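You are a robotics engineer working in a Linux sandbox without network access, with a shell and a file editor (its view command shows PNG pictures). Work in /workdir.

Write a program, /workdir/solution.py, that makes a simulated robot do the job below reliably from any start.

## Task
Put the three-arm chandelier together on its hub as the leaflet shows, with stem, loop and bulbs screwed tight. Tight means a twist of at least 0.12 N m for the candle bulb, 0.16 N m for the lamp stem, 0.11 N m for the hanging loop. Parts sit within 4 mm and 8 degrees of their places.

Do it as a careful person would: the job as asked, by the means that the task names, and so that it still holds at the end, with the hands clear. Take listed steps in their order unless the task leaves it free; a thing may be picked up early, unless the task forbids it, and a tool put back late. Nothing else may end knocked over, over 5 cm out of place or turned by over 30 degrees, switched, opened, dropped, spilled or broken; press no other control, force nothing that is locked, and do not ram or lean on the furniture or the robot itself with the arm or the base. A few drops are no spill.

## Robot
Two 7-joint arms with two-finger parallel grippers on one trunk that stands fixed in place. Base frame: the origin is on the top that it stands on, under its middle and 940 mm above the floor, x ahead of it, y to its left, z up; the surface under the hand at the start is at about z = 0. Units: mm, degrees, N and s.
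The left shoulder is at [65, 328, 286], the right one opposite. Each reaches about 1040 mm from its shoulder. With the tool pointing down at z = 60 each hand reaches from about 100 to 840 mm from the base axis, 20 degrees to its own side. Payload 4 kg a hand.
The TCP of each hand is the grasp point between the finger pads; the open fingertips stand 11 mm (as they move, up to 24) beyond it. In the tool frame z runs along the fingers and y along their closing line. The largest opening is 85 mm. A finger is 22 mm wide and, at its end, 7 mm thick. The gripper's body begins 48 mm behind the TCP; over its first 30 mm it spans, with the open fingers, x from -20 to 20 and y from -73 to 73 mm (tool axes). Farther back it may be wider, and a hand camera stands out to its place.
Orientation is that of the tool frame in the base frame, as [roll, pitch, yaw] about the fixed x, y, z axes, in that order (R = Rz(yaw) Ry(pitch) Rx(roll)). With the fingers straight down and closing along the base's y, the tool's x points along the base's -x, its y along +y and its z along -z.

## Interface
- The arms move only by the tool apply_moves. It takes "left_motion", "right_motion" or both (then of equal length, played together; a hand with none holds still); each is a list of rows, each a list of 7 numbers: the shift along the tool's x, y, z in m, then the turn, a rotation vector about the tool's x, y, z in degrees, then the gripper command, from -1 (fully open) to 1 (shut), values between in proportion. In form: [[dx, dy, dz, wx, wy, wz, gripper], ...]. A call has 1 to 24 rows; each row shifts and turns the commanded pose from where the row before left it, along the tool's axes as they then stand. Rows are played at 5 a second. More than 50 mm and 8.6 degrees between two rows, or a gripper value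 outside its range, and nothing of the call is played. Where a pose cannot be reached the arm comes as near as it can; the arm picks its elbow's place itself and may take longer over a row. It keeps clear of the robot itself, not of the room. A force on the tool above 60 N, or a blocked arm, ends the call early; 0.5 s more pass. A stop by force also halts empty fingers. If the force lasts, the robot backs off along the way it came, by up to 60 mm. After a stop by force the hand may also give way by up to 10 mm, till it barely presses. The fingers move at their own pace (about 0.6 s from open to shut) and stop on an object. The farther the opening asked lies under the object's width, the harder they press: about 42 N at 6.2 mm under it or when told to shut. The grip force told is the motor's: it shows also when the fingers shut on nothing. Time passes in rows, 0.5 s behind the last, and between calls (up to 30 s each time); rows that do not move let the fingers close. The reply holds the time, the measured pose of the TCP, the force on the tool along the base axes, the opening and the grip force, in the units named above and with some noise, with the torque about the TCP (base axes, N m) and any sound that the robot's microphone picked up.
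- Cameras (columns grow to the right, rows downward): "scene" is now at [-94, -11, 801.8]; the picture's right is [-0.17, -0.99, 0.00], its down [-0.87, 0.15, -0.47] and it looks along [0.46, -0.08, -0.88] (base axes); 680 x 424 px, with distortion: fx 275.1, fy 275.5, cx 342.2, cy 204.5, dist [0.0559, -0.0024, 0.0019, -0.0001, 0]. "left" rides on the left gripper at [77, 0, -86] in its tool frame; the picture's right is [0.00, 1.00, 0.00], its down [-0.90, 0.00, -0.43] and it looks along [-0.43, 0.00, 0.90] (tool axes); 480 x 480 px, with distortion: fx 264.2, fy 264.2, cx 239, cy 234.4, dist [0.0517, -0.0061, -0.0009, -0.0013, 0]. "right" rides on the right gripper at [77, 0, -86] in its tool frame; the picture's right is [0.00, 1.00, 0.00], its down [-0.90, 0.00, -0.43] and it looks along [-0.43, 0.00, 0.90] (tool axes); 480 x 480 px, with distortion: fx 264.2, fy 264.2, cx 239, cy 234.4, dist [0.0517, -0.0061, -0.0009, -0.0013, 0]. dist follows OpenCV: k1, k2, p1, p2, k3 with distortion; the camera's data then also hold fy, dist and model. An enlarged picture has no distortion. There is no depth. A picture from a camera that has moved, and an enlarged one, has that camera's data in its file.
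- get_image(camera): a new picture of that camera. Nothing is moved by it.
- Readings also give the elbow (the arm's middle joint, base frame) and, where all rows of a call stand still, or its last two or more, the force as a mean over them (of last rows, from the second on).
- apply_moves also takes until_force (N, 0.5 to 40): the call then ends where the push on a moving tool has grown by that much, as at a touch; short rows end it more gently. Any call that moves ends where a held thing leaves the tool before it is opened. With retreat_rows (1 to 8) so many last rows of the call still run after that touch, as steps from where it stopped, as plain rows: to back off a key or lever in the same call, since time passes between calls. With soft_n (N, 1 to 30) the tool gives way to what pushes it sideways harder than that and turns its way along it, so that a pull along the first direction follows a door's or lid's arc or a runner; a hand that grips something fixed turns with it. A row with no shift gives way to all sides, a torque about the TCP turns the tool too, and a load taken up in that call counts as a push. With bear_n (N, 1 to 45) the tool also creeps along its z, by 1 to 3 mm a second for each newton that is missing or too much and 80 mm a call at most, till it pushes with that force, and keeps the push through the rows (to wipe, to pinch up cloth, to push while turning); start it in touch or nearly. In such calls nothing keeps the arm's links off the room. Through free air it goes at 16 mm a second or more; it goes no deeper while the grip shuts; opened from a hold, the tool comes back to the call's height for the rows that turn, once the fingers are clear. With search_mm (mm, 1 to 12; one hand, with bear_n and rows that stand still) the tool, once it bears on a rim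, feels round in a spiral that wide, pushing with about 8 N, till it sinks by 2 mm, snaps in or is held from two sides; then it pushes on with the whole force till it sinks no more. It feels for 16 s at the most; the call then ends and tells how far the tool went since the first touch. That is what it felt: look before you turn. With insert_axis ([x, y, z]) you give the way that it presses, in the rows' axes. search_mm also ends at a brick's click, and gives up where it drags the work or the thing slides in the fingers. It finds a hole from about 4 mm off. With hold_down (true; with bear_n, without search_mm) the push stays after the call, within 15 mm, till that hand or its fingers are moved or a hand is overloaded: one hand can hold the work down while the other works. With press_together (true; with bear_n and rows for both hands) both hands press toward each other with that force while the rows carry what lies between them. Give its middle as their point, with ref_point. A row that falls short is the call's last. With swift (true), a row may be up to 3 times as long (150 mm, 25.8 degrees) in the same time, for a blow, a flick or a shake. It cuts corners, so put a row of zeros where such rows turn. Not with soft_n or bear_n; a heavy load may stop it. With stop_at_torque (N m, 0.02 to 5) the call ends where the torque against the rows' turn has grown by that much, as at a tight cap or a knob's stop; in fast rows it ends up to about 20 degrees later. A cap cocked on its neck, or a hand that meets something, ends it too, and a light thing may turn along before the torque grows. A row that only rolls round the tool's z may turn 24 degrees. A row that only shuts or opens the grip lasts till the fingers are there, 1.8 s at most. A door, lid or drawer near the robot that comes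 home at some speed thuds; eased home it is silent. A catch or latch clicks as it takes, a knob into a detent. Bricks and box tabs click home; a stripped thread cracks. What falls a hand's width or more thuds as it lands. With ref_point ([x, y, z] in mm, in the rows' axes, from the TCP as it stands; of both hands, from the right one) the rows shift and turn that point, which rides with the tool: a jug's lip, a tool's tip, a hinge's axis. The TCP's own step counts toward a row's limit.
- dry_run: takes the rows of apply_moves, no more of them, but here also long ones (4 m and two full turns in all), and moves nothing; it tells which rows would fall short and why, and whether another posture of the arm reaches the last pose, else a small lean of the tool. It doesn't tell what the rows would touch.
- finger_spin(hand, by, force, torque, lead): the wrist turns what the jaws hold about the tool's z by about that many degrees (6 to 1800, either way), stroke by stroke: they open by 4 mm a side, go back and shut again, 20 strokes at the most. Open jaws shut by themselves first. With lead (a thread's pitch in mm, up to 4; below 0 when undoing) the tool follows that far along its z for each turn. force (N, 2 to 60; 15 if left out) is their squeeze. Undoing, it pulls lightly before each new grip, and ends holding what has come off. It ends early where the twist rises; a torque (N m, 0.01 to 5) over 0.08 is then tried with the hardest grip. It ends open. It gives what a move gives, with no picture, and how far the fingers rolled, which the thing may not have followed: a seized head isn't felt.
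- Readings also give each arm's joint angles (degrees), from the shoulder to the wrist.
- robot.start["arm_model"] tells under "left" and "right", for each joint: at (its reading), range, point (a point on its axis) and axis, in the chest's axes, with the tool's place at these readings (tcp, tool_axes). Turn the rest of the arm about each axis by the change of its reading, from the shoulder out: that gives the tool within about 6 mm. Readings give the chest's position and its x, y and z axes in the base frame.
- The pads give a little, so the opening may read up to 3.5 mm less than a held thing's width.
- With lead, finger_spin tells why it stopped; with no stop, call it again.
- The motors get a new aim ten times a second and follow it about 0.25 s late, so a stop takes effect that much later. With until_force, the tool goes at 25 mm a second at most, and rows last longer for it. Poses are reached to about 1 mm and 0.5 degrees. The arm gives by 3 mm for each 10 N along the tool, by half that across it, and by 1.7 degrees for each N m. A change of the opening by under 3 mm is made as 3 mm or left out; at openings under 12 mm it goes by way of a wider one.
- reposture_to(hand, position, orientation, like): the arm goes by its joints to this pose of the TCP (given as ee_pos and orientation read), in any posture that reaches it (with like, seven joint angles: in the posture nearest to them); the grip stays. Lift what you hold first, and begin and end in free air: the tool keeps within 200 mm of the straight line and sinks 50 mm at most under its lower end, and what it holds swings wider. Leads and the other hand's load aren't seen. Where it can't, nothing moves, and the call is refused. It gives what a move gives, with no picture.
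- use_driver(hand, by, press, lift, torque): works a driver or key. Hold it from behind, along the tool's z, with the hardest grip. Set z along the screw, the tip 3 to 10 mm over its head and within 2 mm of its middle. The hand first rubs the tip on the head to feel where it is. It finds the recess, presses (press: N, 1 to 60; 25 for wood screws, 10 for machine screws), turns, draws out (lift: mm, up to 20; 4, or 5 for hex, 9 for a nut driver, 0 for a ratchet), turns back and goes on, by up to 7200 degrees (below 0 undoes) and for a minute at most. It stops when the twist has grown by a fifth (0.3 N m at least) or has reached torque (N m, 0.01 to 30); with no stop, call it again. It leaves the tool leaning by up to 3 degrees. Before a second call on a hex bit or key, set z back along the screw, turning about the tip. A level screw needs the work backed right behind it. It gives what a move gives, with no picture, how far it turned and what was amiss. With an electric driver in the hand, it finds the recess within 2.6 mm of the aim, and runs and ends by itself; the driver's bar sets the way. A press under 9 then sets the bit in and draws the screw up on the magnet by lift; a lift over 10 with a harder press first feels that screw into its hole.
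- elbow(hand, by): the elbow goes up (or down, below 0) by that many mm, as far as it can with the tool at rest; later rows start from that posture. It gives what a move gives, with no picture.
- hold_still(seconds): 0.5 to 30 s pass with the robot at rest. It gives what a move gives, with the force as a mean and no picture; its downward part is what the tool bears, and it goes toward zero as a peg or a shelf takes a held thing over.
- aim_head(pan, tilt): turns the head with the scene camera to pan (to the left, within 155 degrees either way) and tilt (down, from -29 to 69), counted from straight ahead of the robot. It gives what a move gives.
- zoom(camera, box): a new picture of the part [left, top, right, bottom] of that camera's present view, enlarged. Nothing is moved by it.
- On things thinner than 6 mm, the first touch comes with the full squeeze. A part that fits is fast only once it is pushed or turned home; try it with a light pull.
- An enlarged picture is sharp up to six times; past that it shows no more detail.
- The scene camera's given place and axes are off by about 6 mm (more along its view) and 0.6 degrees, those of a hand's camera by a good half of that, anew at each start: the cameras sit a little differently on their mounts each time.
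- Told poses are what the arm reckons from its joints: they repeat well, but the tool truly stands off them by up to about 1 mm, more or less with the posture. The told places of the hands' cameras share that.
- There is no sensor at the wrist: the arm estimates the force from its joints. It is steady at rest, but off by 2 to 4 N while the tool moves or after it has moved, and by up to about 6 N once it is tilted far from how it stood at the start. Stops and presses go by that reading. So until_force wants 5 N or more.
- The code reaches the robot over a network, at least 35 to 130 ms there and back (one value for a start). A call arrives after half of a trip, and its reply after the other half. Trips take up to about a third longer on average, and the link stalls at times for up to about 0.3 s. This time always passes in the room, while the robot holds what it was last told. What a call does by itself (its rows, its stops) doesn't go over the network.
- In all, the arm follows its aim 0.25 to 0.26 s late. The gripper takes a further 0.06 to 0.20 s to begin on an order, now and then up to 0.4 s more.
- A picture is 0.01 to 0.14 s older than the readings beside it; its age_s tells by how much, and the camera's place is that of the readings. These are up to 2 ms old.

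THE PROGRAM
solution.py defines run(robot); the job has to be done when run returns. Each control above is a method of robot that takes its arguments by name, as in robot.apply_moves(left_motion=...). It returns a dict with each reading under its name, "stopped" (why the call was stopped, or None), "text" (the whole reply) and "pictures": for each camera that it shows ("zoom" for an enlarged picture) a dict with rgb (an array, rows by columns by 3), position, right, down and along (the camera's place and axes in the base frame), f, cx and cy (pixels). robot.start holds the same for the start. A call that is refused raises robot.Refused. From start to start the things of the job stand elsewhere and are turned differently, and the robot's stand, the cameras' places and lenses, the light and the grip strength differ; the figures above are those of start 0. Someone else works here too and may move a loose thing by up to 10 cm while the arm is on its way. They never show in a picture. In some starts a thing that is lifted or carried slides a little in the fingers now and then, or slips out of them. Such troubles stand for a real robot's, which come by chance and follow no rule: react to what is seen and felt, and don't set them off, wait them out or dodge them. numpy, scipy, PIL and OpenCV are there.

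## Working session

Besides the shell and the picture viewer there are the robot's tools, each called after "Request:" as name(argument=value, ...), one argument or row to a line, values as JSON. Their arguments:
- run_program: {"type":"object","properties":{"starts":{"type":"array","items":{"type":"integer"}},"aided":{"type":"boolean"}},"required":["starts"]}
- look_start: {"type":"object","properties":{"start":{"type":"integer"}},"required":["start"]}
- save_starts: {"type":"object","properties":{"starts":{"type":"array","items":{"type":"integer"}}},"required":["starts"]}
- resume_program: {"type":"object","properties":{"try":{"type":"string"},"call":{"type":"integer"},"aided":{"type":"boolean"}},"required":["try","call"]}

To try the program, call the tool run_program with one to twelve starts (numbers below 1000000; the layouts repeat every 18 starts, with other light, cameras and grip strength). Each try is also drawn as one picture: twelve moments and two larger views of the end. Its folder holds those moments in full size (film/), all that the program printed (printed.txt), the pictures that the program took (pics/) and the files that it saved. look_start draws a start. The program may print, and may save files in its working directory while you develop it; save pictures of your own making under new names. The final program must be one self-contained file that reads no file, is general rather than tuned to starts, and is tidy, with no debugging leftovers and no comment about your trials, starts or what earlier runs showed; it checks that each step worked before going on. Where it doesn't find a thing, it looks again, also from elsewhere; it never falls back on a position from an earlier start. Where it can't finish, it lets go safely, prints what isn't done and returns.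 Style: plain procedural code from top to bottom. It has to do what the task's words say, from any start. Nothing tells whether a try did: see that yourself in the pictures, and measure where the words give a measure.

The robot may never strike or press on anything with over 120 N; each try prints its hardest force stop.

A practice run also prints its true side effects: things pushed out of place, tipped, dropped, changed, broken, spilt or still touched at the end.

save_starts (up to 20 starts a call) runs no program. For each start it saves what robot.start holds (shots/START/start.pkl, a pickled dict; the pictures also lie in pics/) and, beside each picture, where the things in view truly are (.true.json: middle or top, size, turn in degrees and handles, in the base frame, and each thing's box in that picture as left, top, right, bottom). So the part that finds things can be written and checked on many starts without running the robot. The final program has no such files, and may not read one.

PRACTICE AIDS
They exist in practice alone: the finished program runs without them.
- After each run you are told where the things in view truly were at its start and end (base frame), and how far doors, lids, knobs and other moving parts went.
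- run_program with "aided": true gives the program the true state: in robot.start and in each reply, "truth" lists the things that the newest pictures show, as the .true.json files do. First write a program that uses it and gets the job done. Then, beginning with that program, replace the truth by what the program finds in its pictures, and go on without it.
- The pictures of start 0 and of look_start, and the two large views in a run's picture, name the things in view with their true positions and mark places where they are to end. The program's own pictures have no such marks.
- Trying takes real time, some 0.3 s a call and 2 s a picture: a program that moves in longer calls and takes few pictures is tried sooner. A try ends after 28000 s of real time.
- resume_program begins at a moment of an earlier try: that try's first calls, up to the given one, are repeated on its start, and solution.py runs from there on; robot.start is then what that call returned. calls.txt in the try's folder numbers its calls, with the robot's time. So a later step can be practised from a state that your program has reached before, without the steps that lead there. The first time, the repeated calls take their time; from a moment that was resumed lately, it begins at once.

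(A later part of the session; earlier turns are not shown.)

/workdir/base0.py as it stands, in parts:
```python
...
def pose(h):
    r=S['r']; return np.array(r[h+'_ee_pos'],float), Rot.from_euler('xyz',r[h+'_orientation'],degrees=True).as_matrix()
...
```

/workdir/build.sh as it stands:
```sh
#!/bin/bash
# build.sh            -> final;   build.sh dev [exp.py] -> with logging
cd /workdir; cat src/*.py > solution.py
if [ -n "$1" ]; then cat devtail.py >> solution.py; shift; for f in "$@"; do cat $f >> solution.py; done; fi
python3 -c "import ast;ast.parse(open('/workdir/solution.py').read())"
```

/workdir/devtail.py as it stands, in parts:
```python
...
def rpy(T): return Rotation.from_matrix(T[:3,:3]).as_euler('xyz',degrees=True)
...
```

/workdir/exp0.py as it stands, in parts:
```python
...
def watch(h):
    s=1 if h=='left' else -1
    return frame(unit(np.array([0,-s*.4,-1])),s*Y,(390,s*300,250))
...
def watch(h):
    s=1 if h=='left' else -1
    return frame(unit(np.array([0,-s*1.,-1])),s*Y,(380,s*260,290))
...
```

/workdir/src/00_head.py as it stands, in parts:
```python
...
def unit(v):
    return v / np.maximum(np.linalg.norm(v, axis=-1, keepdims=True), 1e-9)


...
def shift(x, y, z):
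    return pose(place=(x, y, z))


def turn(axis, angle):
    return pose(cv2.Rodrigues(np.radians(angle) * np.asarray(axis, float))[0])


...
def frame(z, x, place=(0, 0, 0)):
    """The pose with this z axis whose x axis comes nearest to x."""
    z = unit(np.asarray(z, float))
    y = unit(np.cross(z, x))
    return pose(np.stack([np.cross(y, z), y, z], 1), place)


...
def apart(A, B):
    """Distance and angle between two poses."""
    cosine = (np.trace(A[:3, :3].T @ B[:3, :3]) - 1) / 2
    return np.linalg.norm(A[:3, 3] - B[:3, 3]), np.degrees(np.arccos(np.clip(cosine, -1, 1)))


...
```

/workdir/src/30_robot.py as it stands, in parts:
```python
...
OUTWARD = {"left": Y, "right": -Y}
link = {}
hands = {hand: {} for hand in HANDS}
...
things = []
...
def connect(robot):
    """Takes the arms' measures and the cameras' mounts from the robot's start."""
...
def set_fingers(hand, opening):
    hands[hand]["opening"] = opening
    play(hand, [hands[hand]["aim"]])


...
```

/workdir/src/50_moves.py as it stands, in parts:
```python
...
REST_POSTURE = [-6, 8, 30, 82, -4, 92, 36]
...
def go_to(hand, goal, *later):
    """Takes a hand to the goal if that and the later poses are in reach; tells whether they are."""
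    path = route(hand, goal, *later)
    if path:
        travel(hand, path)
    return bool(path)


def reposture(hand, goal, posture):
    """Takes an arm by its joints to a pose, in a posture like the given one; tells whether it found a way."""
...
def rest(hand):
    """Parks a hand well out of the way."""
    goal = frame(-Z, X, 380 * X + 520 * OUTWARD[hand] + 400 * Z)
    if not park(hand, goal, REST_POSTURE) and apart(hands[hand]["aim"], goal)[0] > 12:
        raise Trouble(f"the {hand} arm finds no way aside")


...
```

```bash
cd /workdir && cat src/40_grips.py src/55_survey.py
```

```text
# ---------------------------------------------------------------- choosing grips
# A grip is the tool's pose in the part's frame. The jaws close on a line of the part (the z axis of a pose).
# A hold gives that pose, the stretch of the line that the pads touch, the width there and a cost; then what is
# tried: places on the line, slants of the tool against it, turns round it and depths by which the tips pass it.

AXIS = np.eye(4)
ALL_ROUND = range(0, 360, 15)
FROM_ABOVE = (0, 10, -10)
FROM_ASIDE = [side * slant for slant in range(45, 151, 15) for side in (1, -1)]
ENDWISE = [end + slant for end in (0, 180) for slant in (0, 10, -10, 20, -20, 30, -30, 42, -42)]
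EDGEWISE = (90, -90, 82, -82, 98, -98)
HOLDS = {
    "arm": [(shift(3, 0, 0), (0, 7.8), 14, 0, (4,), FROM_ABOVE, (0,), (3.3, 2.3, 1.5)),
            (shift(SOCKET_X, 0, 0), (10, 59), 19, 0, (36, 26, 46, 56), FROM_ASIDE, range(0, 360, 10),
             (10, 7.5, 5, 3.5)),
            (frame(X, Z, (61.7, 0, -18.5)), (-9, 9), 9, 0.8, (0,), FROM_ASIDE, EDGEWISE, (8, 6, 4, 3)),
            (frame(X - 0.46 * Z, Z, (47.5, 0, -15.4)), (-9, 9), 9, 1.2, (0,), FROM_ASIDE, EDGEWISE, (8, 6, 4, 3)),
            (AXIS, (-20, -2), 8, 2.5, (-14,), FROM_ASIDE, (90, -90), (5, 3))],
    "cover": [(AXIS, (0, 9), 58, 0, (9.5, 8, 6.5, 5, 11, 12.5, 14), ENDWISE, ALL_ROUND, (8, 4))],
    "stem": [(AXIS, (50, 54), 32, 0, (50,), FROM_ABOVE, ALL_ROUND, (4.5,)),
             (AXIS, (33, 54), 32, 0, (41, 34, 48, 28, 55, 60), FROM_ASIDE, ALL_ROUND, (12, 9, 6, 4)),
             (AXIS, (0, 4), 26, 2, (2, -4), FROM_ASIDE, ALL_ROUND, (10, 6)),
             (AXIS, (72, 91), 18, 1, (81.5,), FROM_ASIDE, ALL_ROUND, (10, 6))],
    "loop": [(AXIS, (18, 51), 7, 0, (33,), FROM_ABOVE, (0, 180), (11.5,)),
             (AXIS, (0, 8), 24, 0, (4, -2, 8), FROM_ASIDE, np.arange(0, 360, 7.5), (9, 6, 4)),
             (frame(Y, X, 33 * Z), (-1, 1), 37, 0.5, (0,), ENDWISE, ALL_ROUND, (6, 4.5, 3.5, 2.5))],
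    "cup": [(AXIS, (0, 13), 52, 0, (10, 8.5, 7, 11.5, 13, 14.5, 16, 3), ENDWISE, ALL_ROUND, (8, 4))],
    "sleeve": [(AXIS, (0, 46), 27, 0, (32, 38, 44, 23, 14, 6), range(-135, 136, 15), ALL_ROUND, (11, 8, 5.5, 4))],
    "bulb": [(AXIS, (42, 54), 35, 0, (47,), FROM_ABOVE, ALL_ROUND, (11,)),
             (AXIS, (42, 54), 35, 0, (46, 40, 53, 58), FROM_ASIDE, ALL_ROUND, (12, 9, 6, 4)),
             (AXIS, (3, 12), 11, 1.5, (1,), FROM_ASIDE, ALL_ROUND, (9, 6))],
}
# A part can be fitted from a grip that slants at most this much and leaves it free up to this height.
FITTING_GRIP = {"arm": (25, -2.5), "cover": (50, -1), "stem": (30, 20), "loop": (30, 10), "cup": (50, -15),
                "sleeve": (50, 11), "bulb": (30, 18)}
HOVER = 120.0


def ready(kind, grip, width):
    """Whether a part can be fitted from this grip."""
    slant, height = FITTING_GRIP[kind]
    return (angle_between(grip[:3, 2], -Z) <= slant
            and carry(grip, fingertip(width) * Z)[2] - 11 * abs(grip[2, 0]) >= height)


@lru_cache(None)
def grips(kind):
    """The grips on a kind of part, their widths, and a cost that grows as they get less firm."""
    made = []
    for base, stretch, width, hold_cost, places, slants, turns, depths in HOLDS[kind]:
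        line = np.arange(*stretch, 0.5)[:, None] * Z
        for z, slant, depth in product(places, slants, depths):
            plain = shift(0, 0, z) @ turn(Y, slant) @ frame(-Z, X) @ shift(0, 0, depth - fingertip(width))
            across, _, ahead = carry(inverse(plain), line).T
            covered = np.clip(np.minimum((11 - abs(across)) / 4, (fingertip(width) - ahead) / 7), 0, 1)
            firm = np.sort(covered)[-14:].mean()
            cost = hold_cost + 6 * (1 - firm) ** 2 + 0.01 * abs(z - places[0]) + 0.04 * (depths[0] - depth)
            for k, angle in enumerate(turns if firm > 0.25 else ()):
                grip = base @ turn(Z, angle) @ plain
                if k == 0 or kind in FLAT:
                    clear = hand_gap(grip, width + 6, skin(kind)[::2], HOVER) > 1
                    off = angle_between(grip[:3, 2], -Z)
                    passing = off / 25 if ready(kind, grip, width) else 3 + abs(off - 95) / 60 + 0.1 * grip[2, 0]
                if clear:
                    made.append((grip, width, cost + passing))
    return [np.array(column) for column in zip(*made)]


def squared(kind, grip):
    """The same grip, counted so that the jaws close along the y of a round part."""
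    return grip if kind in FLAT else turn(Z, 90 - np.degrees(np.arctan2(grip[1, 1], grip[0, 1]))) @ grip


def crowding(room, enough):
    """A cost for having less than enough room."""
    return np.inf if room < 0.6 else 4 * max(1 - room / enough, 0) ** 2


def takers(kind, grip, width):
    """The grips (cost, grip, width) with which the other hand can take over from a squared grip, the best first."""
    return takers_after(kind, tuple(squared(kind, grip).round(4).ravel()), width)


@lru_cache(2000)
def takers_after(kind, given, given_width):
    given = np.reshape(given, (4, 4))
    every, widths, costs = grips(kind)
    found = []
    for k in np.flatnonzero((every[:, 2, 2] < -0.999) & (abs(every[:, 0, 0] * every[:, 1, 0]) < 0.01)):
        if 70 < angle_between(given[:3, 2], -Z) and ready(kind, every[k], widths[k]):
            room = min(hand_gap(A, a + 12, carry(B, hand_skin(b, 6)), HOVER) for (A, a), (B, b) in
                       permutations([(given, given_width), (every[k], widths[k])]))
            if room > 2:
                found.append((costs[k] + crowding(room, 7), every[k], widths[k]))
    return sorted(found, key=lambda taker: taker[0])


def bodies(*left_out):
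    return [(thing["kind"], thing["pose"]) for thing in things if not any(thing is other for other in left_out)]


def cloud(some):
    """Points on these bodies, but for the stands' plates, and on the columns of the robot."""
    a, z = np.mgrid[0:2 * np.pi:0.2, 0:340:10].reshape(2, -1)
    feet = [(state["shoulder"][:2], LIMB_RADIUS + 3) for state in hands.values()] + [((0, 0), 62)]
    return np.concatenate([carry(T, skin(kind)[skin(kind)[:, 2] > 10.5] if kind in STANDS else skin(kind))
                           for kind, T in some]
                          + [np.c_[x + r * np.cos(a), y + r * np.sin(a), z] for (x, y), r in feet])


def straying(tool, width):
    """A cost for reaching low and far beyond the boards, where things may stand that were not seen."""
    corners = carry(tool, hand_skin(width, 500))
    beyond = (corners[:, :2] @ link["area"][:, :2].T + link["area"][:, 2]).max(1)
    return (max((beyond - corners[:, 2] / 2).max() - 20, 0) / 60) ** 2


def floor_gap(tool, width, others):
    points = carry(tool, hand_skin(width, 12))
    points = points[points[:, 2] < 30]
    return (points[:, 2] - floor_under(points, others, 2)).min(initial=20)


def ways_of_seeing(kind, T):
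    """The poses that stand for a resting part: a round one with its x upward, a sleeve either way up."""
    if kind not in FLAT:
        T = frame(T[:3, 2], Z + 0.02 * X, T[:3, 3])
    return [T, T @ shift(0, 0, bounds(kind)[1][2]) @ turn(X, 180)] if kind == "sleeve" else [T]


def pick_cost(plan, others, points):
    """The cost of what is in the way of a pick; sets the opening for it."""
    kind, tool, width = plan["part"]["kind"], plan["pose"] @ plan["grip"], plan["width"]
    cost = crowding(floor_gap(tool, width, others) + 1, 3.2)
    if cost < np.inf:
        options = [(crowding(floor_gap(tool, width + extra, others), 2.2) + 5 / extra
                    + crowding(hand_gap(tool, width + extra, points, HOVER), 6), width + extra) for extra in (14, 7)]
        cost, plan["opening"] = cost + min(options)[0], min(options)[1]
    if cost < np.inf:
        cost += crowding(hand_gap(tool, width, points), 2.5) + straying(tool, plan["opening"])
        tall = points[points[:, 2] > 56]
        for lifted in way_up(tool) if tool[2, 3] < 80 else ():
            load = carry(plan["grip"] @ inverse(lifted), tall)
            load = load[box_distance(load, *bounds(kind)) < 10]
            room = min(hand_gap(lifted, plan["opening"], tall[::2]), surface_distance(kind, load).min(initial=10))
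            cost += min(crowding(room, 10), 6)
        if not ready(kind, plan["grip"], width):
            after = takers(kind, plan["grip"], width)
            cost += 0.5 * after[0][0] if after else 6
    return cost


def way_up(tool):
    """Poses on the way out of a grip: a little up, back along the tool, and up again."""
    return [shift(0, 0, rise) @ tool @ shift(0, 0, -back)
            for rise, back in ((15, 0), (15, 30), (15, 60), (15, 90), (15, HOVER), (60, HOVER), (120, HOVER))]


def turned_like(tools, tool):
    """Which of these poses are turned within about 22 degrees of the given one."""
    return (tools[:, :3, :3] * tool[:3, :3]).sum((1, 2)) > 2.85


def pick_plans(parts, usable, near=None):
    """Yields ways to pick up one of the parts with one of these hands, the best first.

    If near is given, the tool keeps close to that orientation. A way costs more each time that it is tried in vain.
    """
    queue, order = [], count()
    for part in parts:
        every, widths, costs = grips(part["kind"])
        centre = middle(part["kind"], part["pose"])
        tried = [tool for place, tool in link["tried"] if np.linalg.norm(place - centre) < 10]
        others = around(bodies(part), centre, 260)
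        points = cloud(others)
        pinned = any(gap(part["kind"], shift(0, 0, rise) @ part["pose"], *other) < -2.5
                     for other in others if other[0] in PARTS for rise in (6, 12, 20))
        for T, hand in product(ways_of_seeing(part["kind"], part["pose"]), usable):
            tools = T @ every
            lean = np.degrees(np.arccos(np.clip(-tools[:, 2, 2], -1, 1)))
            reach = np.linalg.norm(wrist_at(hand, tools) - hands[hand]["shoulder"], axis=1)
            lowest = (tools[:, 2, 3] + tools[:, 2, 2] * fingertip(widths) - 11 * abs(tools[:, 2, 0])
                      - (widths / 2 + 10) * abs(tools[:, 2, 1]))
            cost = (costs + lean / 20 + np.maximum(abs(reach - 485) - 210, 0) / 20 + 8 * pinned
                    + np.clip((link["hub"]["pose"] - T)[:3, 3] @ OUTWARD[hand] / 100, 0, 1.5)
                    + sum(turned_like(tools, tool) for tool in tried))
            fitting = (lean < 62) & (abs(reach - 485) < 230) & (lowest > -0.4)
            if near is not None:
                fitting &= turned_like(tools, near)
            queue += [(cost[k], next(order), dict(part=part, pose=T, hand=hand, grip=every[k], width=widths[k]),
                       (others, points)) for k in np.flatnonzero(fitting)]
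    heapq.heapify(queue)
    while queue:
        cost, _, plan, scene = heapq.heappop(queue)
        if scene:
            heapq.heappush(queue, (cost + pick_cost(plan, *scene), next(order), plan, None))
        elif cost < np.inf:
            yield dict(plan, cost=cost)


# ---------------------------------------------------------------- looking the work over

def grid(centre, xs, ys):
    return [centre + x * X + y * Y for x in xs for y in ys]


def view_from(hand, tool, target, *sizes):
    """The hand's views of a target from this pose; none if the pose is out of reach."""
    return [snap(hand, target, size) for size in sizes] if go_to(hand, tool) else []


def correct_camera(camera, views, seen, doubt, slack):
    """Finds how a camera sits on its mount from its views of known things."""
    poses, scores, corrections = fit_all(views, seen, doubt, loose={camera: slack})
    cameras[camera]["correction"] = cameras[camera]["correction"] @ corrections[camera]
    for view in views:
        view["eye"] = view["eye"] @ corrections[camera]
    return poses[0], scores[0]


def circle_hub(hand, T):
    """Measures the hub and corrects the hand's camera by looking from all sides; None if no hub is there."""
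    out, views, score = OUTWARD[hand], [], 0
    cameras[hand]["correction"] = np.eye(4)
    for z, x, distance in ((-Z, X, 240), (-Z, X, 90), (-Z, -out, 90), (-Z, -X, 90), (-Z, -X - out, 240),
                           (-Z - 0.6 * out, -X, 110), (0.5 * X - Z, -out, 110)):
        views += view_from(hand, frame(z, x, T[:3, 3]) @ shift(0, 0, -distance), T[:3, 3] + 5 * Z, 120)
        if len(views) == 1:
            T = max(guesses(views[0], T[:3, 3] * (1, 1, 0), ["hub"], span=20), key=lambda idea: idea[0])[2]
            for doubt in (4, 2):
                T, score = fit(views, "hub", T, doubt, slack=(10, 10, 5, 0.5, 0.5, 15))
        elif views:
            for doubt in (4 if len(views) < 4 else 2, 0.5):
                T, score = correct_camera(hand, views, [("hub", T, (10, 10, 10, 1, 1, 5))], doubt,
                                          (4, 4, 4, 0.5, 0.5, 0.5))
        if score < ABSENT:
            break
    rest(hand)
    return T if score > LIKELY and len(views) > 4 else None


def find_hub():
    """Looks for the hub with the head, first where it gazes and then round about, and measures it with both hands."""
    eye = cameras["scene"]["mount"]
    for centre in grid(eye[:3, 3] - eye[:3, 2] * eye[2, 3] / eye[2, 2], (0, 200), (0, 300, -300)):
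        view = snap("scene", centre, 450)
        ideas = [idea for spot in grid(centre, (-140, 0, 140), (-210, -70, 70, 210))
                 for idea in guesses(view, spot, ["hub"])]
        T = max(ideas, key=lambda idea: idea[0])[2]
        for hand in HANDS:
            T = None if T is None else circle_hub(hand, T)
        if T is not None:
            return T
    raise Trouble("the hub is not to be seen")


def take_stock(views, kinds, spots):
    """Keeps those loose things of these kinds that are plainly where they were, and searches for the rest."""
    for thing in known("loose", *kinds):
        thing["pose"], score = fit_resting(views, thing["kind"], thing["pose"], 3, bodies(thing))
        if score < SURE:
            forget(thing)
    wanted = (Counter(kinds) - Counter(thing["kind"] for thing in things)).elements()
    things.extend([dict(kind=kind, pose=T, state="loose") for kind, T in search(views, wanted, spots, bodies())])


def survey():
    """Looks over the whole table with all three cameras, each time from other places than the time before."""
    spread = (1, 1.25, 0.75)[link["surveys"] % 3]
    centre, close, wide = hub_foot(), [], []
    clear_hands()
    for hand in HANDS:
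        out = OUTWARD[hand]
        for x, y in spread * np.array([(0, 340), (-180, 340), (-180, 150), (0, 150), (160, 150), (160, 340)]):
            spot = centre + x * X + y * out
            close += view_from(hand, frame(-Z, X, spot + 390 * Z - 0.25 * x * X), spot + PLANE_Z * Z, 400)
        for y in (130, 340):
            tool = frame(0.45 * X - Z, X, centre + 100 * X + y * out + 390 * Z)
            wide += view_from(hand, tool, tool[:3, 3], 2000)
        rest(hand)
    head = [snap("scene", centre + spread * spot, 290 * spread)
            for spot in grid(PLANE_Z * Z, (-140, 140), (-300, 0, 300))]
    take_stock(close + wide, list(STANDS), grid(centre, (0,), (-260, 0, 260)))
    stands = [(kind, T) for kind, T in bodies() if kind in (*STANDS, "hub")]
    link["area"] = ConvexHull(np.concatenate([carry(T, skin(kind))[:, :2] for kind, T in stands])).equations
    if link["surveys"] == 0:
        correct_camera("scene", head, [(*stand, (0.3,) * 3 + (0.05,) * 3) for stand in stands], 8,
                       (8, 8, 8, 0.8, 0.8, 0.8))
    take_stock(close + wide + head, [*BYSTANDERS, "beaker"], grid(centre, (-140, 100, 340), range(-600, 601, 240)))
    spots = grid(centre, range(-240, 241, 120), range(-420, 421, 120))
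    if link["surveys"]:
        spots = grid(centre, range(-360, 361, 120), range(-540, 541, 120)) + grid(centre + 75 * Z, (-60, 60), (-60, 60))
    take_stock(close + head, PARTS, spots)
    for part in known("loose", *PARTS):
        sunk = np.clip(-above_floor(part["kind"], part["pose"], stands), 0, 4)
        part["pose"] = shift(0, 0, sunk) @ part["pose"]
    link.update(surveys=link["surveys"] + 1, fresh=True, stale=False)


def get_bearings():
    """Finds the hub, its jig and the parts."""
    things.clear()
    link["surveys"] = 0
    clear_hands()
    link["hub"] = dict(kind="hub", pose=find_hub(), state="fitted")
    things.append(link["hub"])
    survey()
    if not known("loose", "jig"):
        raise Trouble("the hub's jig is not to be seen")
    link["hub"]["parent"] = known("loose", "jig")[0]
    link["hub"]["parent"]["state"] = "fitted"


def family(thing):
    """A thing of the lamp and all that rides on it."""
    return [thing] + [rider for other in known("fitted") if other.get("parent") is thing for rider in family(other)]


def relocate(thing, T):
    change = T @ inverse(thing["pose"])
    for member in family(thing):
        moved = change @ member["pose"]
        member["pose"] = frame(moved[:3, 2], moved[:3, 0], moved[:3, 3])


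def all_views(target, size):
    return [snap(camera, target, size) for camera in cameras]


def other_cameras(hand):
    """The slack of the other cameras against the one by which this hand is guided."""
    return {OTHER[hand]: (2, 2, 2, 0.1, 0.1, 0.1), "scene": (3, 3, 3, 0.1, 0.1, 0.1)}


def as_one(thing, slack):
    return [(member["kind"], member["pose"], slack if member is thing else None) for member in family(thing)]


def follow_lamp(hand, parent):
    """Finds the loose jig again, and on it the parent, which has some play. Both hands are watching."""
    jig = link["hub"]["parent"]
    views = all_views(hub_foot() + 30 * Z, 330)
    T, score = fit_resting(views, "jig", jig["pose"], 4, bodies(jig))
    if score < LIKELY:
        found = search(views, ["jig"], [hub_foot()], [])
        if not found:
            raise Trouble("the lamp is not where it was")
        T = min((found[0][1] @ turn(Z, a) for a in range(0, 360, 90)), key=lambda T: apart(T, jig["pose"])[1])
    relocate(jig, T)
    views = all_views(middle(parent["kind"], parent["pose"]), 170)
    poses, scores, _ = fit_all(views, as_one(parent, (4, 4, 2, 1, 1, 3)), 4, bodies(*family(parent)),
                               other_cameras(hand))
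    if max(scores) < ABSENT:
        raise Trouble(f"the {parent['kind']} is not where it was")
    relocate(parent, poses[0])
```

```bash
cd /workdir && cat > exp9.py <<'EOF'

def run(robot):
    s=robot.start
    print(s['text'])
    print(s.get('arm_model',{}).get('right'))
EOF
./build.sh dev exp9.py
```

```text
(no output)
```

Request:
resume_program(
  try="041_start223",
  call=389,
  aided=true,
)

```text
start 223: the program ran to its end; ended at 447 s after 0 calls; force stops 0; side effects: pl cover is still touched; picture: runs/042_start223/film.png
truly, at the start (base frame, mm): lamp arm middle [323.0, 224.0, 19.0], turned -10.0 degrees; drip cup middle [219.0, -153.0, 15.0], turned 93.0 degrees; candle sleeve middle [393.0, -275.0, 32.0], turned 131.0 degrees; lamp arm middle [137.0, 365.0, 13.0], turned -63.0 degrees; drip cup middle [399.0, -143.0, 14.0], turned 97.0 degrees; candle sleeve middle [472.0, -111.0, 13.0], turned -178.0 degrees; lamp arm middle [439.0, 175.0, 19.0], turned 58.0 degrees; drip cup middle [335.0, -266.0, 15.0], turned -179.0 degrees; candle sleeve middle [556.0, -255.0, 13.0], turned -92.0 degrees; hub cover middle [201.0, 214.0, 17.0], turned 96.0 degrees; candle bulb middle [136.0, -253.0, 17.0], turned 132.0 degrees; candle bulb middle [466.0, -312.0, 26.0], turned 122.0 degrees; candle bulb middle [516.0, -123.0, 17.0], turned 152.0 degrees; lamp stem middle [349.0, -397.0, 17.0], turned -94.0 degrees; hanging loop middle [530.0, -311.0, 13.0], turned -134.0 degrees; lamp hub middle [357.0, 2.0, 73.0], turned -92.0 degrees
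truly, at the end (base frame, mm): lamp arm middle [286.0, 5.0, 100.0], turned 177.0 degrees; drip cup middle [219.0, -153.0, 15.0], turned 93.0 degrees; candle sleeve middle [393.0, -275.0, 32.0], turned 131.0 degrees; lamp arm middle [389.0, -61.0, 100.0], turned -63.0 degrees; drip cup middle [399.0, -143.0, 14.0], turned 97.0 degrees; candle sleeve middle [472.0, -111.0, 13.0], turned -178.0 degrees; lamp arm middle [395.0, 62.0, 100.0], turned 57.0 degrees; drip cup middle [335.0, -266.0, 15.0], turned -179.0 degrees; candle sleeve middle [556.0, -255.0, 13.0], turned -92.0 degrees; hub cover middle [356.0, -91.0, 278.0], turned 45.0 degrees; candle bulb middle [136.0, -253.0, 17.0], turned 132.0 degrees; candle bulb middle [466.0, -312.0, 26.0], turned 122.0 degrees; candle bulb middle [516.0, -123.0, 17.0], turned 152.0 degrees; lamp stem middle [349.0, -397.0, 17.0], turned -94.0 degrees; hanging loop middle [530.0, -311.0, 13.0], turned -134.0 degrees; lamp hub middle [357.0, 2.0, 73.0], turned -93.0 degrees
truly, parts that move: kettle lid turns from 0 (shut) to 82 (open) degrees: -0 at the start, -0 to -0 on the way, -0 at the end
clock: 447.2
left_ee_pos: [357.1, 293.1, 290.4]
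left_orientation: [-179.6, 44.9, 90.0]
left_force: [-1.4, -0.4, 2.6]
left_mean force: [-1.44, -0.36, 2.66]
left_torque: [0.37, -0.16, 0.38]
left_gripper_width: 23.9
left_grip_force: 0.1
left_joint angles: [-6.4, 14.0, 30.6, 113.8, -40.4, 88.3, -37.6]
left_elbow: [163.1, 348.0, 693.1]
right_ee_pos: [356.8, -94.3, 290.0]
right_orientation: [166.5, 7.1, -152.4]
right_force: [1.6, 0.4, -0.4]
right_mean force: [1.59, 0.36, -0.39]
right_torque: [0.02, 0.37, 0.03]
right_gripper_width: 56.3
right_grip_force: 36.8
right_joint angles: [163.5, -6.6, 135.4, 107.0, -10.1, 61.5, -175.0]
right_elbow: [107.0, -327.0, 704.0]
right joints allow a turn about the tool's z of: [0.0, -360.0]
chest position: [-0.1, -0.1, 285.7]
chest axes: [[1.0, 0.0, 0.0], [0.0, 1.0, 0.0], [0.0, 0.0, 1.0]]
head pan, tilt: [10.3, 62.6]
{'at': [33.58, 15.65, -10.55, 85.94, 2.9, 78.67, 135.64], 'range': [[-175.0, 175.0], [-126.0, 126.0], [-175.0, 175.0], [2.0, 145.0], [-175.0, 175.0], [-117.0, 117.0], [-175.0, 175.0]], 'point': [[60.0, -330.0, -128.3], [63.0, -334.5, 0.0], [113.8, -308.4, 202.6], [156.7, -272.4, 405.5], [298.5, -125.0, 364.9], [372.7, -52.4, 344.1], [372.6, -52.3, 176.6]], 'axis': [[0.0, 0.0, 1.0], [-0.553, 0.8332, 0.0], [-0.2248, -0.1492, -0.9629], [-0.6906, 0.7216, 0.0494], [-0.7017, -0.6849, 0.1964], [-0.6986, 0.7156, -0.0002], [-0.0002, 0.0001, 1.0]], 'slides': [False, False, False, False, False, False, False], 'tcp': [372.7, -52.3, 34.6], 'tool_axes': [[-1.0, 0.0008, -0.0002], [0.0008, 1.0, -0.0001], [0.0002, -0.0001, -1.0]]}
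```

```bash
cd /workdir && cat > exp9.py <<'EOF'

_c2=call
def call(control,**k):
    try: r=_c2(control,**k)
    except Refusal as e:
        print('REFUSED',e); raise
    if control=='dry_run': print('   dry',r['text'][:300].replace('\n',' | '))
    else: print(control,hands['right']['tool'][:3,3],hands['right']['joints'],hands['right']['elbow'],[l for l in r['text'].split('\n') if not l.startswith(_STD)])
    return r
def run(robot):
    robot.start['pictures']={c:robot.get_image(camera=c)['pictures'][c] for c in cameras}
    connect(robot)
    hands['right']['opening']=0; hands['left']['opening']=24
    link['hub']=dict(kind='hub',pose=shift(357,2,64),state='fitted'); things.append(link['hub'])
    watch('right')
    rest('right')
EOF
./build.sh dev exp9.py
```

```text
(no output)
```

Request:
resume_program(
  try="041_start223",
  call=389,
  aided=true,
)

```text
start 223: the program ran to its end; ended at 463 s after 14 calls; force stops 0; side effects: pl cover is still touched; picture: runs/043_start223/film.png
truly, at the start (base frame, mm): lamp arm middle [323.0, 224.0, 19.0], turned -10.0 degrees; drip cup middle [219.0, -153.0, 15.0], turned 93.0 degrees; candle sleeve middle [393.0, -275.0, 32.0], turned 131.0 degrees; lamp arm middle [137.0, 365.0, 13.0], turned -63.0 degrees; drip cup middle [399.0, -143.0, 14.0], turned 97.0 degrees; candle sleeve middle [472.0, -111.0, 13.0], turned -178.0 degrees; lamp arm middle [439.0, 175.0, 19.0], turned 58.0 degrees; drip cup middle [335.0, -266.0, 15.0], turned -179.0 degrees; candle sleeve middle [556.0, -255.0, 13.0], turned -92.0 degrees; hub cover middle [201.0, 214.0, 17.0], turned 96.0 degrees; candle bulb middle [136.0, -253.0, 17.0], turned 132.0 degrees; candle bulb middle [466.0, -312.0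, 26.0], turned 122.0 degrees; candle bulb middle [516.0, -123.0, 17.0], turned 152.0 degrees; lamp stem middle [349.0, -397.0, 17.0], turned -94.0 degrees; hanging loop middle [530.0, -311.0, 13.0], turned -134.0 degrees; lamp hub middle [357.0, 2.0, 73.0], turned -92.0 degrees
truly, at the end (base frame, mm): lamp arm middle [286.0, 5.0, 100.0], turned 177.0 degrees; drip cup middle [219.0, -153.0, 15.0], turned 93.0 degrees; candle sleeve middle [393.0, -275.0, 32.0], turned 131.0 degrees; lamp arm middle [389.0, -61.0, 100.0], turned -63.0 degrees; drip cup middle [399.0, -143.0, 14.0], turned 97.0 degrees; candle sleeve middle [472.0, -111.0, 13.0], turned -178.0 degrees; lamp arm middle [395.0, 62.0, 100.0], turned 57.0 degrees; drip cup middle [335.0, -266.0, 15.0], turned -179.0 degrees; candle sleeve middle [556.0, -255.0, 13.0], turned -92.0 degrees; hub cover middle [380.0, -519.0, 387.0], turned -163.0 degrees; candle bulb middle [136.0, -253.0, 17.0], turned 132.0 degrees; candle bulb middle [466.0, -312.0, 26.0], turned 122.0 degrees; candle bulb middle [516.0, -123.0, 17.0], turned 152.0 degrees; lamp stem middle [349.0, -397.0, 17.0], turned -94.0 degrees; hanging loop middle [530.0, -311.0, 13.0], turned -134.0 degrees; lamp arm board middle [342.0, 245.0, 20.0], turned -91.0 degrees
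   dry every row is in reach
apply_moves [ 356.4 -288.1  290.9] [102.3 -18.  125.2 115.3 -27.2  74.5 -56.1] [ 102.  -449.   688.1] []
REFUSED reposture_to was refused: it found no way there; nothing moved
   dry every row is in reach
apply_moves [ 380.  -519.3  400.6] [ 92.3 -14.8 108.8  82.4  13.8  92.5  17.4] [  78.1 -431.   693.9] []
REFUSED reposture_to was refused: it found no way there; nothing moved
   dry every row is in reach
apply_moves [ 356.7 -287.7  290.3] [103.4 -18.2 126.1 115.  -27.1  74.8 -55.9] [ 104.  -450.   687.1] []
   dry every row is in reach
apply_moves [ 378.9 -519.4  400. ] [ 92.5 -14.9 108.8  82.4  14.1  92.8  17.4] [  78.  -432.   694.1] []
REFUSED reposture_to was refused: it found no way there; nothing moved
```

```bash
cd /workdir && grep -l "reposture_to" runs/*/log.txt | head -3; grep -h "reposture_to" runs/03*/log.txt | wc -l; cat > exp9.py <<'EOF'

_c2=call
def call(control,**k):
    try: r=_c2(control,**k)
    except Refusal as e:
        print('REFUSED',e); raise
    if control=='dry_run': print('   dry',r['text'][:300].replace('\n',' | '))
    else: print(control,hands['right']['tool'][:3,3],hands['right']['joints'],hands['right']['elbow'],[l for l in r['text'].split('\n') if not l.startswith(_STD)])
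    return r
def run(robot):
    robot.start['pictures']={c:robot.get_image(camera=c)['pictures'][c] for c in cameras}
    connect(robot)
    hands['right']['opening']=0; hands['left']['opening']=24
    link['hub']=dict(kind='hub',pose=shift(357,2,64),state='fitted'); things.append(link['hub'])
    h='right'
    goal = frame(-Z, X, 380 * X + 520 * OUTWARD[h] + 400 * Z)
    go_to(h,goal)
    print('plain',reposture(h,goal,REST_POSTURE))
    for s in (0.1,0.25,0.5,0.75,1,1):
        like=(hands[h]['joints']*(1-s)+s*np.array(REST_POSTURE)).tolist()
        print(s,np.round(like),reposture(h,goal,like))
    for d in ((0,0,60),(0,0,-60),(60,0,0),(0,60,0)):
        print(d,reposture(h,shift(*d)@goal,REST_POSTURE))
    call('elbow',hand=h,by=40)
    print('plain',reposture(h,goal,REST_POSTURE))
EOF
./build.sh dev exp9.py
```

```text
runs/020_start0/log.txt
runs/020_start1/log.txt
runs/021_start1/log.txt
188
```

Request:
resume_program(
  try="041_start223",
  call=389,
  aided=true,
)

```text
start 223: the program ran to its end; ended at 457 s after 18 calls; force stops 0; side effects: pl cover is still touched; picture: runs/044_start223/film.png
truly, at the start (base frame, mm): lamp arm middle [323.0, 224.0, 19.0], turned -10.0 degrees; drip cup middle [219.0, -153.0, 15.0], turned 93.0 degrees; candle sleeve middle [393.0, -275.0, 32.0], turned 131.0 degrees; lamp arm middle [137.0, 365.0, 13.0], turned -63.0 degrees; drip cup middle [399.0, -143.0, 14.0], turned 97.0 degrees; candle sleeve middle [472.0, -111.0, 13.0], turned -178.0 degrees; lamp arm middle [439.0, 175.0, 19.0], turned 58.0 degrees; drip cup middle [335.0, -266.0, 15.0], turned -179.0 degrees; candle sleeve middle [556.0, -255.0, 13.0], turned -92.0 degrees; hub cover middle [201.0, 214.0, 17.0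], turned 96.0 degrees; candle bulb middle [136.0, -253.0, 17.0], turned 132.0 degrees; candle bulb middle [466.0, -312.0, 26.0], turned 122.0 degrees; candle bulb middle [516.0, -123.0, 17.0], turned 152.0 degrees; lamp stem middle [349.0, -397.0, 17.0], turned -94.0 degrees; hanging loop middle [530.0, -311.0, 13.0], turned -134.0 degrees; lamp hub middle [357.0, 2.0, 73.0], turned -92.0 degrees
truly, at the end (base frame, mm): lamp arm middle [286.0, 5.0, 100.0], turned 177.0 degrees; drip cup middle [219.0, -153.0, 15.0], turned 93.0 degrees; candle sleeve middle [393.0, -275.0, 32.0], turned 131.0 degrees; lamp arm middle [389.0, -61.0, 100.0], turned -63.0 degrees; drip cup middle [399.0, -143.0, 14.0], turned 97.0 degrees; candle sleeve middle [472.0, -111.0, 13.0], turned -178.0 degrees; lamp arm middle [395.0, 62.0, 100.0], turned 57.0 degrees; drip cup middle [335.0, -266.0, 15.0], turned -179.0 degrees; candle sleeve middle [556.0, -255.0, 13.0], turned -92.0 degrees; hub cover middle [381.0, -520.0, 387.0], turned -163.0 degrees; candle bulb middle [136.0, -253.0, 17.0], turned 132.0 degrees; candle bulb middle [466.0, -312.0, 26.0], turned 122.0 degrees; candle bulb middle [516.0, -123.0, 17.0], turned 152.0 degrees; lamp stem middle [349.0, -397.0, 17.0], turned -94.0 degrees; hanging loop middle [530.0, -311.0, 13.0], turned -134.0 degrees; lamp arm board middle [342.0, 245.0, 20.0], turned -91.0 degrees
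   dry every row is in reach
apply_moves [ 379.2 -519.1  401.9] [110.   -8.8 136.4  82.1   6.3  91.3  26.8] [  96.  -381.   702.1] []
REFUSED reposture_to was refused: it found no way there; nothing moved
plain False
reposture_to [ 380.2 -520.2  400. ] [ 97.9 -12.1 119.   82.3  10.4  91.8  21.9] [  86.  -410.2  698. ] []
0.1 [ 98.  -7. 126.  82.   5.  91.  28.] True
reposture_to [ 380.2 -519.9  400. ] [ 90.4 -17.2 103.3  82.5  16.6  93.2  14.4] [  73.9 -448.   690.1] []
0.25 [72. -7. 97. 82.  7. 92. 25.] True
REFUSED reposture_to was refused: it found no way there; nothing moved
0.5 [42. -5. 67. 82.  6. 93. 25.] False
REFUSED reposture_to was refused: it found no way there; nothing moved
0.75 [18.  2. 48. 82.  1. 92. 31.] False
REFUSED reposture_to was refused: it found no way there; nothing moved
1 [-6.  8. 30. 82. -4. 92. 36.] False
REFUSED reposture_to was refused: it found no way there; nothing moved
1 [-6.  8. 30. 82. -4. 92. 36.] False
REFUSED reposture_to was refused: it found no way there; nothing moved
(0, 0, 60) False
REFUSED reposture_to was refused: it found no way there; nothing moved
(0, 0, -60) False
REFUSED reposture_to was refused: it found no way there; nothing moved
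(60, 0, 0) False
REFUSED reposture_to was refused: it found no way there; nothing moved
(0, 60, 0) False
elbow [ 380.2 -519.9  400.2] [ 93.3 -14.3 110.6  82.4  13.3  92.3  18.4] [  79.9 -427.   695. ] ['right hand out of reach, approached as far as the arm can: row 1']
REFUSED reposture_to was refused: it found no way there; nothing moved
plain False
```

```bash
cd /workdir && cat > exp9.py <<'EOF'

_c2=call
def call(control,**k):
    try: r=_c2(control,**k)
    except Refusal as e:
        print('REFUSED',e); raise
    if control=='dry_run': print('   dry',r['text'][:300].replace('\n',' | '))
    else: print(control,r['clock'],hands['right']['tool'][:3,3],rpy(hands['right']['tool']),hands['right']['joints'],hands['right']['elbow'],[l for l in r['text'].split('\n') if not l.startswith(_STD)])
    return r
def fk(robot,hand,q):
    m=robot.start['arm_model'][hand]; T=pose(np.array(robot.start["chest axes"]).T, robot.start["chest position"])
    for a,at,p,ax in zip(q,m['at'],m['point'],m['axis']):
        T=T@shift(*p)@turn(unit(np.array(ax)),a-at)@shift(*-np.array(p))
    return T@pose(np.array(m['tool_axes']).T,m['tcp'])
def run(robot):
    robot.start['pictures']={c:robot.get_image(camera=c)['pictures'][c] for c in cameras}
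    connect(robot)
    hands['right']['opening']=0; hands['left']['opening']=24
    link['hub']=dict(kind='hub',pose=shift(357,2,64),state='fitted'); things.append(link['hub'])
    h='right'
    goal = frame(-Z, X, 380 * X + 520 * OUTWARD[h] + 400 * Z)
    go_to(h,goal)
    q0=hands[h]['joints'].copy(); q1=np.array(REST_POSTURE)
    print('fk check',apart(fk(robot,h,q0),hands[h]['tool']))
    for s in np.linspace(0,1,11):
        T=fk(robot,h,q0+(q1-q0)*s); print(s,T[:3,3],rpy(T))
    for s in (0.25,0.5,0.75,1):
        q=q0+(q1-q0)*s; print(s,q,reposture(h,fk(robot,h,q),q.tolist()))
    print('plain',reposture(h,goal,REST_POSTURE))
    print('back',reposture(h,goal,q0.tolist()))
    if abs(hands[h]['joints']-q0).max()>30:
        for s in (0.75,0.5,0.25,0):
            q=q0+(q1-q0)*s; print(s,q,reposture(h,fk(robot,h,q),q.tolist()))
    set_fingers(h,85)
    print('empty',reposture(h,goal,REST_POSTURE))
EOF
./build.sh dev exp9.py
```

```text
(no output)
```

Request:
resume_program(
  try="041_start223",
  call=389,
  aided=true,
)

```text
start 223: the program ran to its end; ended at 477 s after 17 calls; force stops 0; side effects: pl cover on the floor; picture: runs/045_start223/film.png
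truly, at the start (base frame, mm): lamp arm middle [323.0, 224.0, 19.0], turned -10.0 degrees; drip cup middle [219.0, -153.0, 15.0], turned 93.0 degrees; candle sleeve middle [393.0, -275.0, 32.0], turned 131.0 degrees; lamp arm middle [137.0, 365.0, 13.0], turned -63.0 degrees; drip cup middle [399.0, -143.0, 14.0], turned 97.0 degrees; candle sleeve middle [472.0, -111.0, 13.0], turned -178.0 degrees; lamp arm middle [439.0, 175.0, 19.0], turned 58.0 degrees; drip cup middle [335.0, -266.0, 15.0], turned -179.0 degrees; candle sleeve middle [556.0, -255.0, 13.0], turned -92.0 degrees; hub cover middle [201.0, 214.0, 17.0], turned 96.0 degrees; candle bulb middle [136.0, -253.0, 17.0], turned 132.0 degrees; candle bulb middle [466.0, -312.0, 26.0], turned 122.0 degrees; candle bulb middle [516.0, -123.0, 17.0], turned 152.0 degrees; lamp stem middle [349.0, -397.0, 17.0], turned -94.0 degrees; hanging loop middle [530.0, -311.0, 13.0], turned -134.0 degrees; lamp hub middle [357.0, 2.0, 73.0], turned -92.0 degrees
truly, at the end (base frame, mm): lamp arm middle [286.0, 5.0, 100.0], turned 177.0 degrees; drip cup middle [219.0, -153.0, 15.0], turned 93.0 degrees; candle sleeve middle [393.0, -275.0, 32.0], turned 131.0 degrees; lamp arm middle [389.0, -61.0, 100.0], turned -63.0 degrees; drip cup middle [399.0, -143.0, 14.0], turned 97.0 degrees; candle sleeve middle [472.0, -111.0, 13.0], turned -178.0 degrees; lamp arm middle [395.0, 62.0, 100.0], turned 57.0 degrees; drip cup middle [335.0, -266.0, 15.0], turned -179.0 degrees; candle sleeve middle [556.0, -255.0, 13.0], turned -92.0 degrees; hub cover middle [383.0, -520.0, -932.0], turned 169.0 degrees; candle bulb middle [136.0, -253.0, 17.0], turned 132.0 degrees; candle bulb middle [466.0, -312.0, 26.0],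 turned 122.0 degrees; candle bulb middle [516.0, -123.0, 17.0], turned 152.0 degrees; lamp stem middle [349.0, -397.0, 17.0], turned -94.0 degrees; hanging loop middle [530.0, -311.0, 13.0], turned -134.0 degrees; lamp arm board middle [342.0, 245.0, 20.0], turned -91.0 degrees
36  -2.32  -0.19]
0.2 [ 370.81 -517.79  427.63] [178.63  -3.98  -0.17]
0.30000000000000004 [ 368.18 -515.73  436.49] [177.69  -4.98  -0.06]
0.4 [ 367.01 -513.32  441.63] [176.76  -5.31   0.09]
0.5 [ 367.28 -511.18  442.72] [176.04  -5.03   0.25]
0.6000000000000001 [ 368.7  -509.89  439.74] [175.72  -4.22   0.37]
0.7000000000000001 [ 370.8  -509.84  433.01] [175.94  -3.06   0.43]
0.8 [ 373.01 -511.2   423.15] [176.8   -1.7    0.44]
0.9 [ 374.75 -513.9   411.06] [178.34  -0.36   0.39]
1.0 [ 375.61 -517.65  397.85] [-179.44    0.76    0.32]
reposture_to 455.0 [ 369.1 -517.1  432.2] [178.4  -4.5   0. ] [ 78.2  -5.8 105.4  82.    4.9  91.7  27.7] [  66.  -369.2  705. ] []
0.25 [ 81.    -4.6  109.8   82.07   3.72  91.47  29.1 ] True
reposture_to 456.8 [ 367.  -511.1  442.5] [176.   -4.9   0.3] [58.7 -0.9 89.3 82.1  1.9 91.7 30.9] [  69.9 -335.9  707. ] []
0.5 [52.   -0.4  83.2  82.05  1.15 91.65 31.4 ] True
reposture_to 458.8 [ 371.9 -510.2  428.2] [176.4  -2.3   0.2] [23.6  4.  57.6 82.  -1.7 92.  33.8] [  95.1 -324.   705. ] []
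0.75 [23.    3.8  56.6  82.03 -1.43 91.83 33.7 ] True
reposture_to 460.9 [ 375.7 -517.4  397.6] [-179.5    0.5    0.2] [-6.1  7.8 29.9 82.3 -4.  91.7 35.9] [ 118.9 -343.1  701.9] []
1 [-6.  8. 30. 82. -4. 92. 36.] True
reposture_to 461.7 [ 380.1 -519.8  400.1] [179.8  -0.2   0.1] [-5.8  7.8 29.9 81.9 -3.8 91.1 35.5] [ 118.9 -342.   702. ] []
plain True
REFUSED reposture_to was refused: it found no way there; nothing moved
back False
reposture_to 463.9 [ 371.9 -510.5  427.9] [176.5  -2.2   0.2] [22.5  4.  56.4 81.9 -1.6 92.  33.7] [  95.1 -324.1  705. ] []
0.75 [23.    3.8  56.6  82.03 -1.43 91.83 33.7 ] True
reposture_to 465.9 [ 367.2 -510.5  442.5] [175.8  -5.    0.4] [37.4 -0.3 68.  82.2  1.3 91.5 30.9] [  69.3 -334.9  706.9] []
0.5 [52.   -0.4  83.2  82.05  1.15 91.65 31.4 ] True
reposture_to 468.4 [ 368.9 -516.9  432.4] [178.3  -4.6   0. ] [ 76.5  -5.7 103.7  82.2   4.9  91.5  27.8] [  65.2 -367.9  705.1] []
0.25 [ 81.    -4.6  109.8   82.07   3.72  91.47  29.1 ] True
reposture_to 470.4 [ 379.4 -518.7  401.5] [179.6  -0.2   0. ] [104.9  -9.4 129.8  82.4   7.5  91.2  25.4] [  92.  -387.9  701.9] []
0 [110.   -8.8 136.4  82.1   6.3  91.3  26.8] True
apply_moves 471.5 [ 379.4 -518.8  401.5] [179.6  -0.2   0. ] [104.8  -9.4 129.7  82.4   7.5  91.2  25.4] [  92.  -387.9  701.9] ['heard: thud']
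reposture_to 477.2 [ 379.9 -520.1  400.1] [179.8  -0.1   0.1] [-6.4  7.8 29.2 81.7 -3.7 91.3 35.4] [ 119. -343.  702.] ['heard: thud']
empty True
```

```bash
cd /workdir && cat src/00_head.py && cat ed.py
```

```text
"""Puts the three-arm chandelier together on its hub, in the order of the leaflet.

Parts are found and measured by fitting their known outlines to the edges in pictures from
several sides. Lying parts are passed from hand to hand to get them upright. Lengths are in mm,
angles in degrees, and poses are 4 x 4 matrices in the base frame unless they are named otherwise.
"""
import heapq
from collections import Counter
from functools import lru_cache
from itertools import accumulate, count, permutations, product

import cv2
import numpy as np
from scipy.spatial import ConvexHull
from scipy.spatial.transform import Rotation

# ---------------------------------------------------------------- poses

X, Y, Z = np.eye(3)


def unit(v):
    return v / np.maximum(np.linalg.norm(v, axis=-1, keepdims=True), 1e-9)


def pose(rotation=np.eye(3), place=(0, 0, 0)):
    T = np.eye(4)
    T[:3, :3], T[:3, 3] = rotation, place
    return T


def shift(x, y, z):
    return pose(place=(x, y, z))


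def turn(axis, angle):
    return pose(cv2.Rodrigues(np.radians(angle) * np.asarray(axis, float))[0])


def twist(v):
    """The pose made by a shift v[:3] and a rotation vector v[3:] in radians."""
    return pose(cv2.Rodrigues(np.array(v[3:], float))[0], v[:3])


def inverse(T):
    return pose(T[:3, :3].T, -T[:3, :3].T @ T[:3, 3])


def carry(T, points):
    return np.asarray(points, float) @ T[:3, :3].T + T[:3, 3]


def frame(z, x, place=(0, 0, 0)):
    """The pose with this z axis whose x axis comes nearest to x."""
    z = unit(np.asarray(z, float))
    y = unit(np.cross(z, x))
    return pose(np.stack([np.cross(y, z), y, z], 1), place)


def angle_between(a, b):
    return np.degrees(np.arccos(np.clip(unit(a) @ unit(b), -1, 1)))


def apart(A, B):
    """Distance and angle between two poses."""
    cosine = (np.trace(A[:3, :3].T @ B[:3, :3]) - 1) / 2
    return np.linalg.norm(A[:3, 3] - B[:3, 3]), np.degrees(np.arccos(np.clip(cosine, -1, 1)))


def between(A, B, share):
    """The pose a share of the way from A to a pose B that is near it."""
    mixed = A * (1 - share) + B * share
    return frame(mixed[:3, 2], mixed[:3, 0], mixed[:3, 3])


def edit(f,*pairs):
    f='/workdir/'+f; s=open(f).read()
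    for a,b in zip(pairs[::2],pairs[1::2]):
        if isinstance(a,tuple):
            i=s.index(a[0]); j=s.index(a[1],i+1) if a[1] else len(s); s=s[:i]+b+s[j:]
        else:
            assert a in s,(f,a); s=s.replace(a,b,1)
    open(f,'w').write(s)
```

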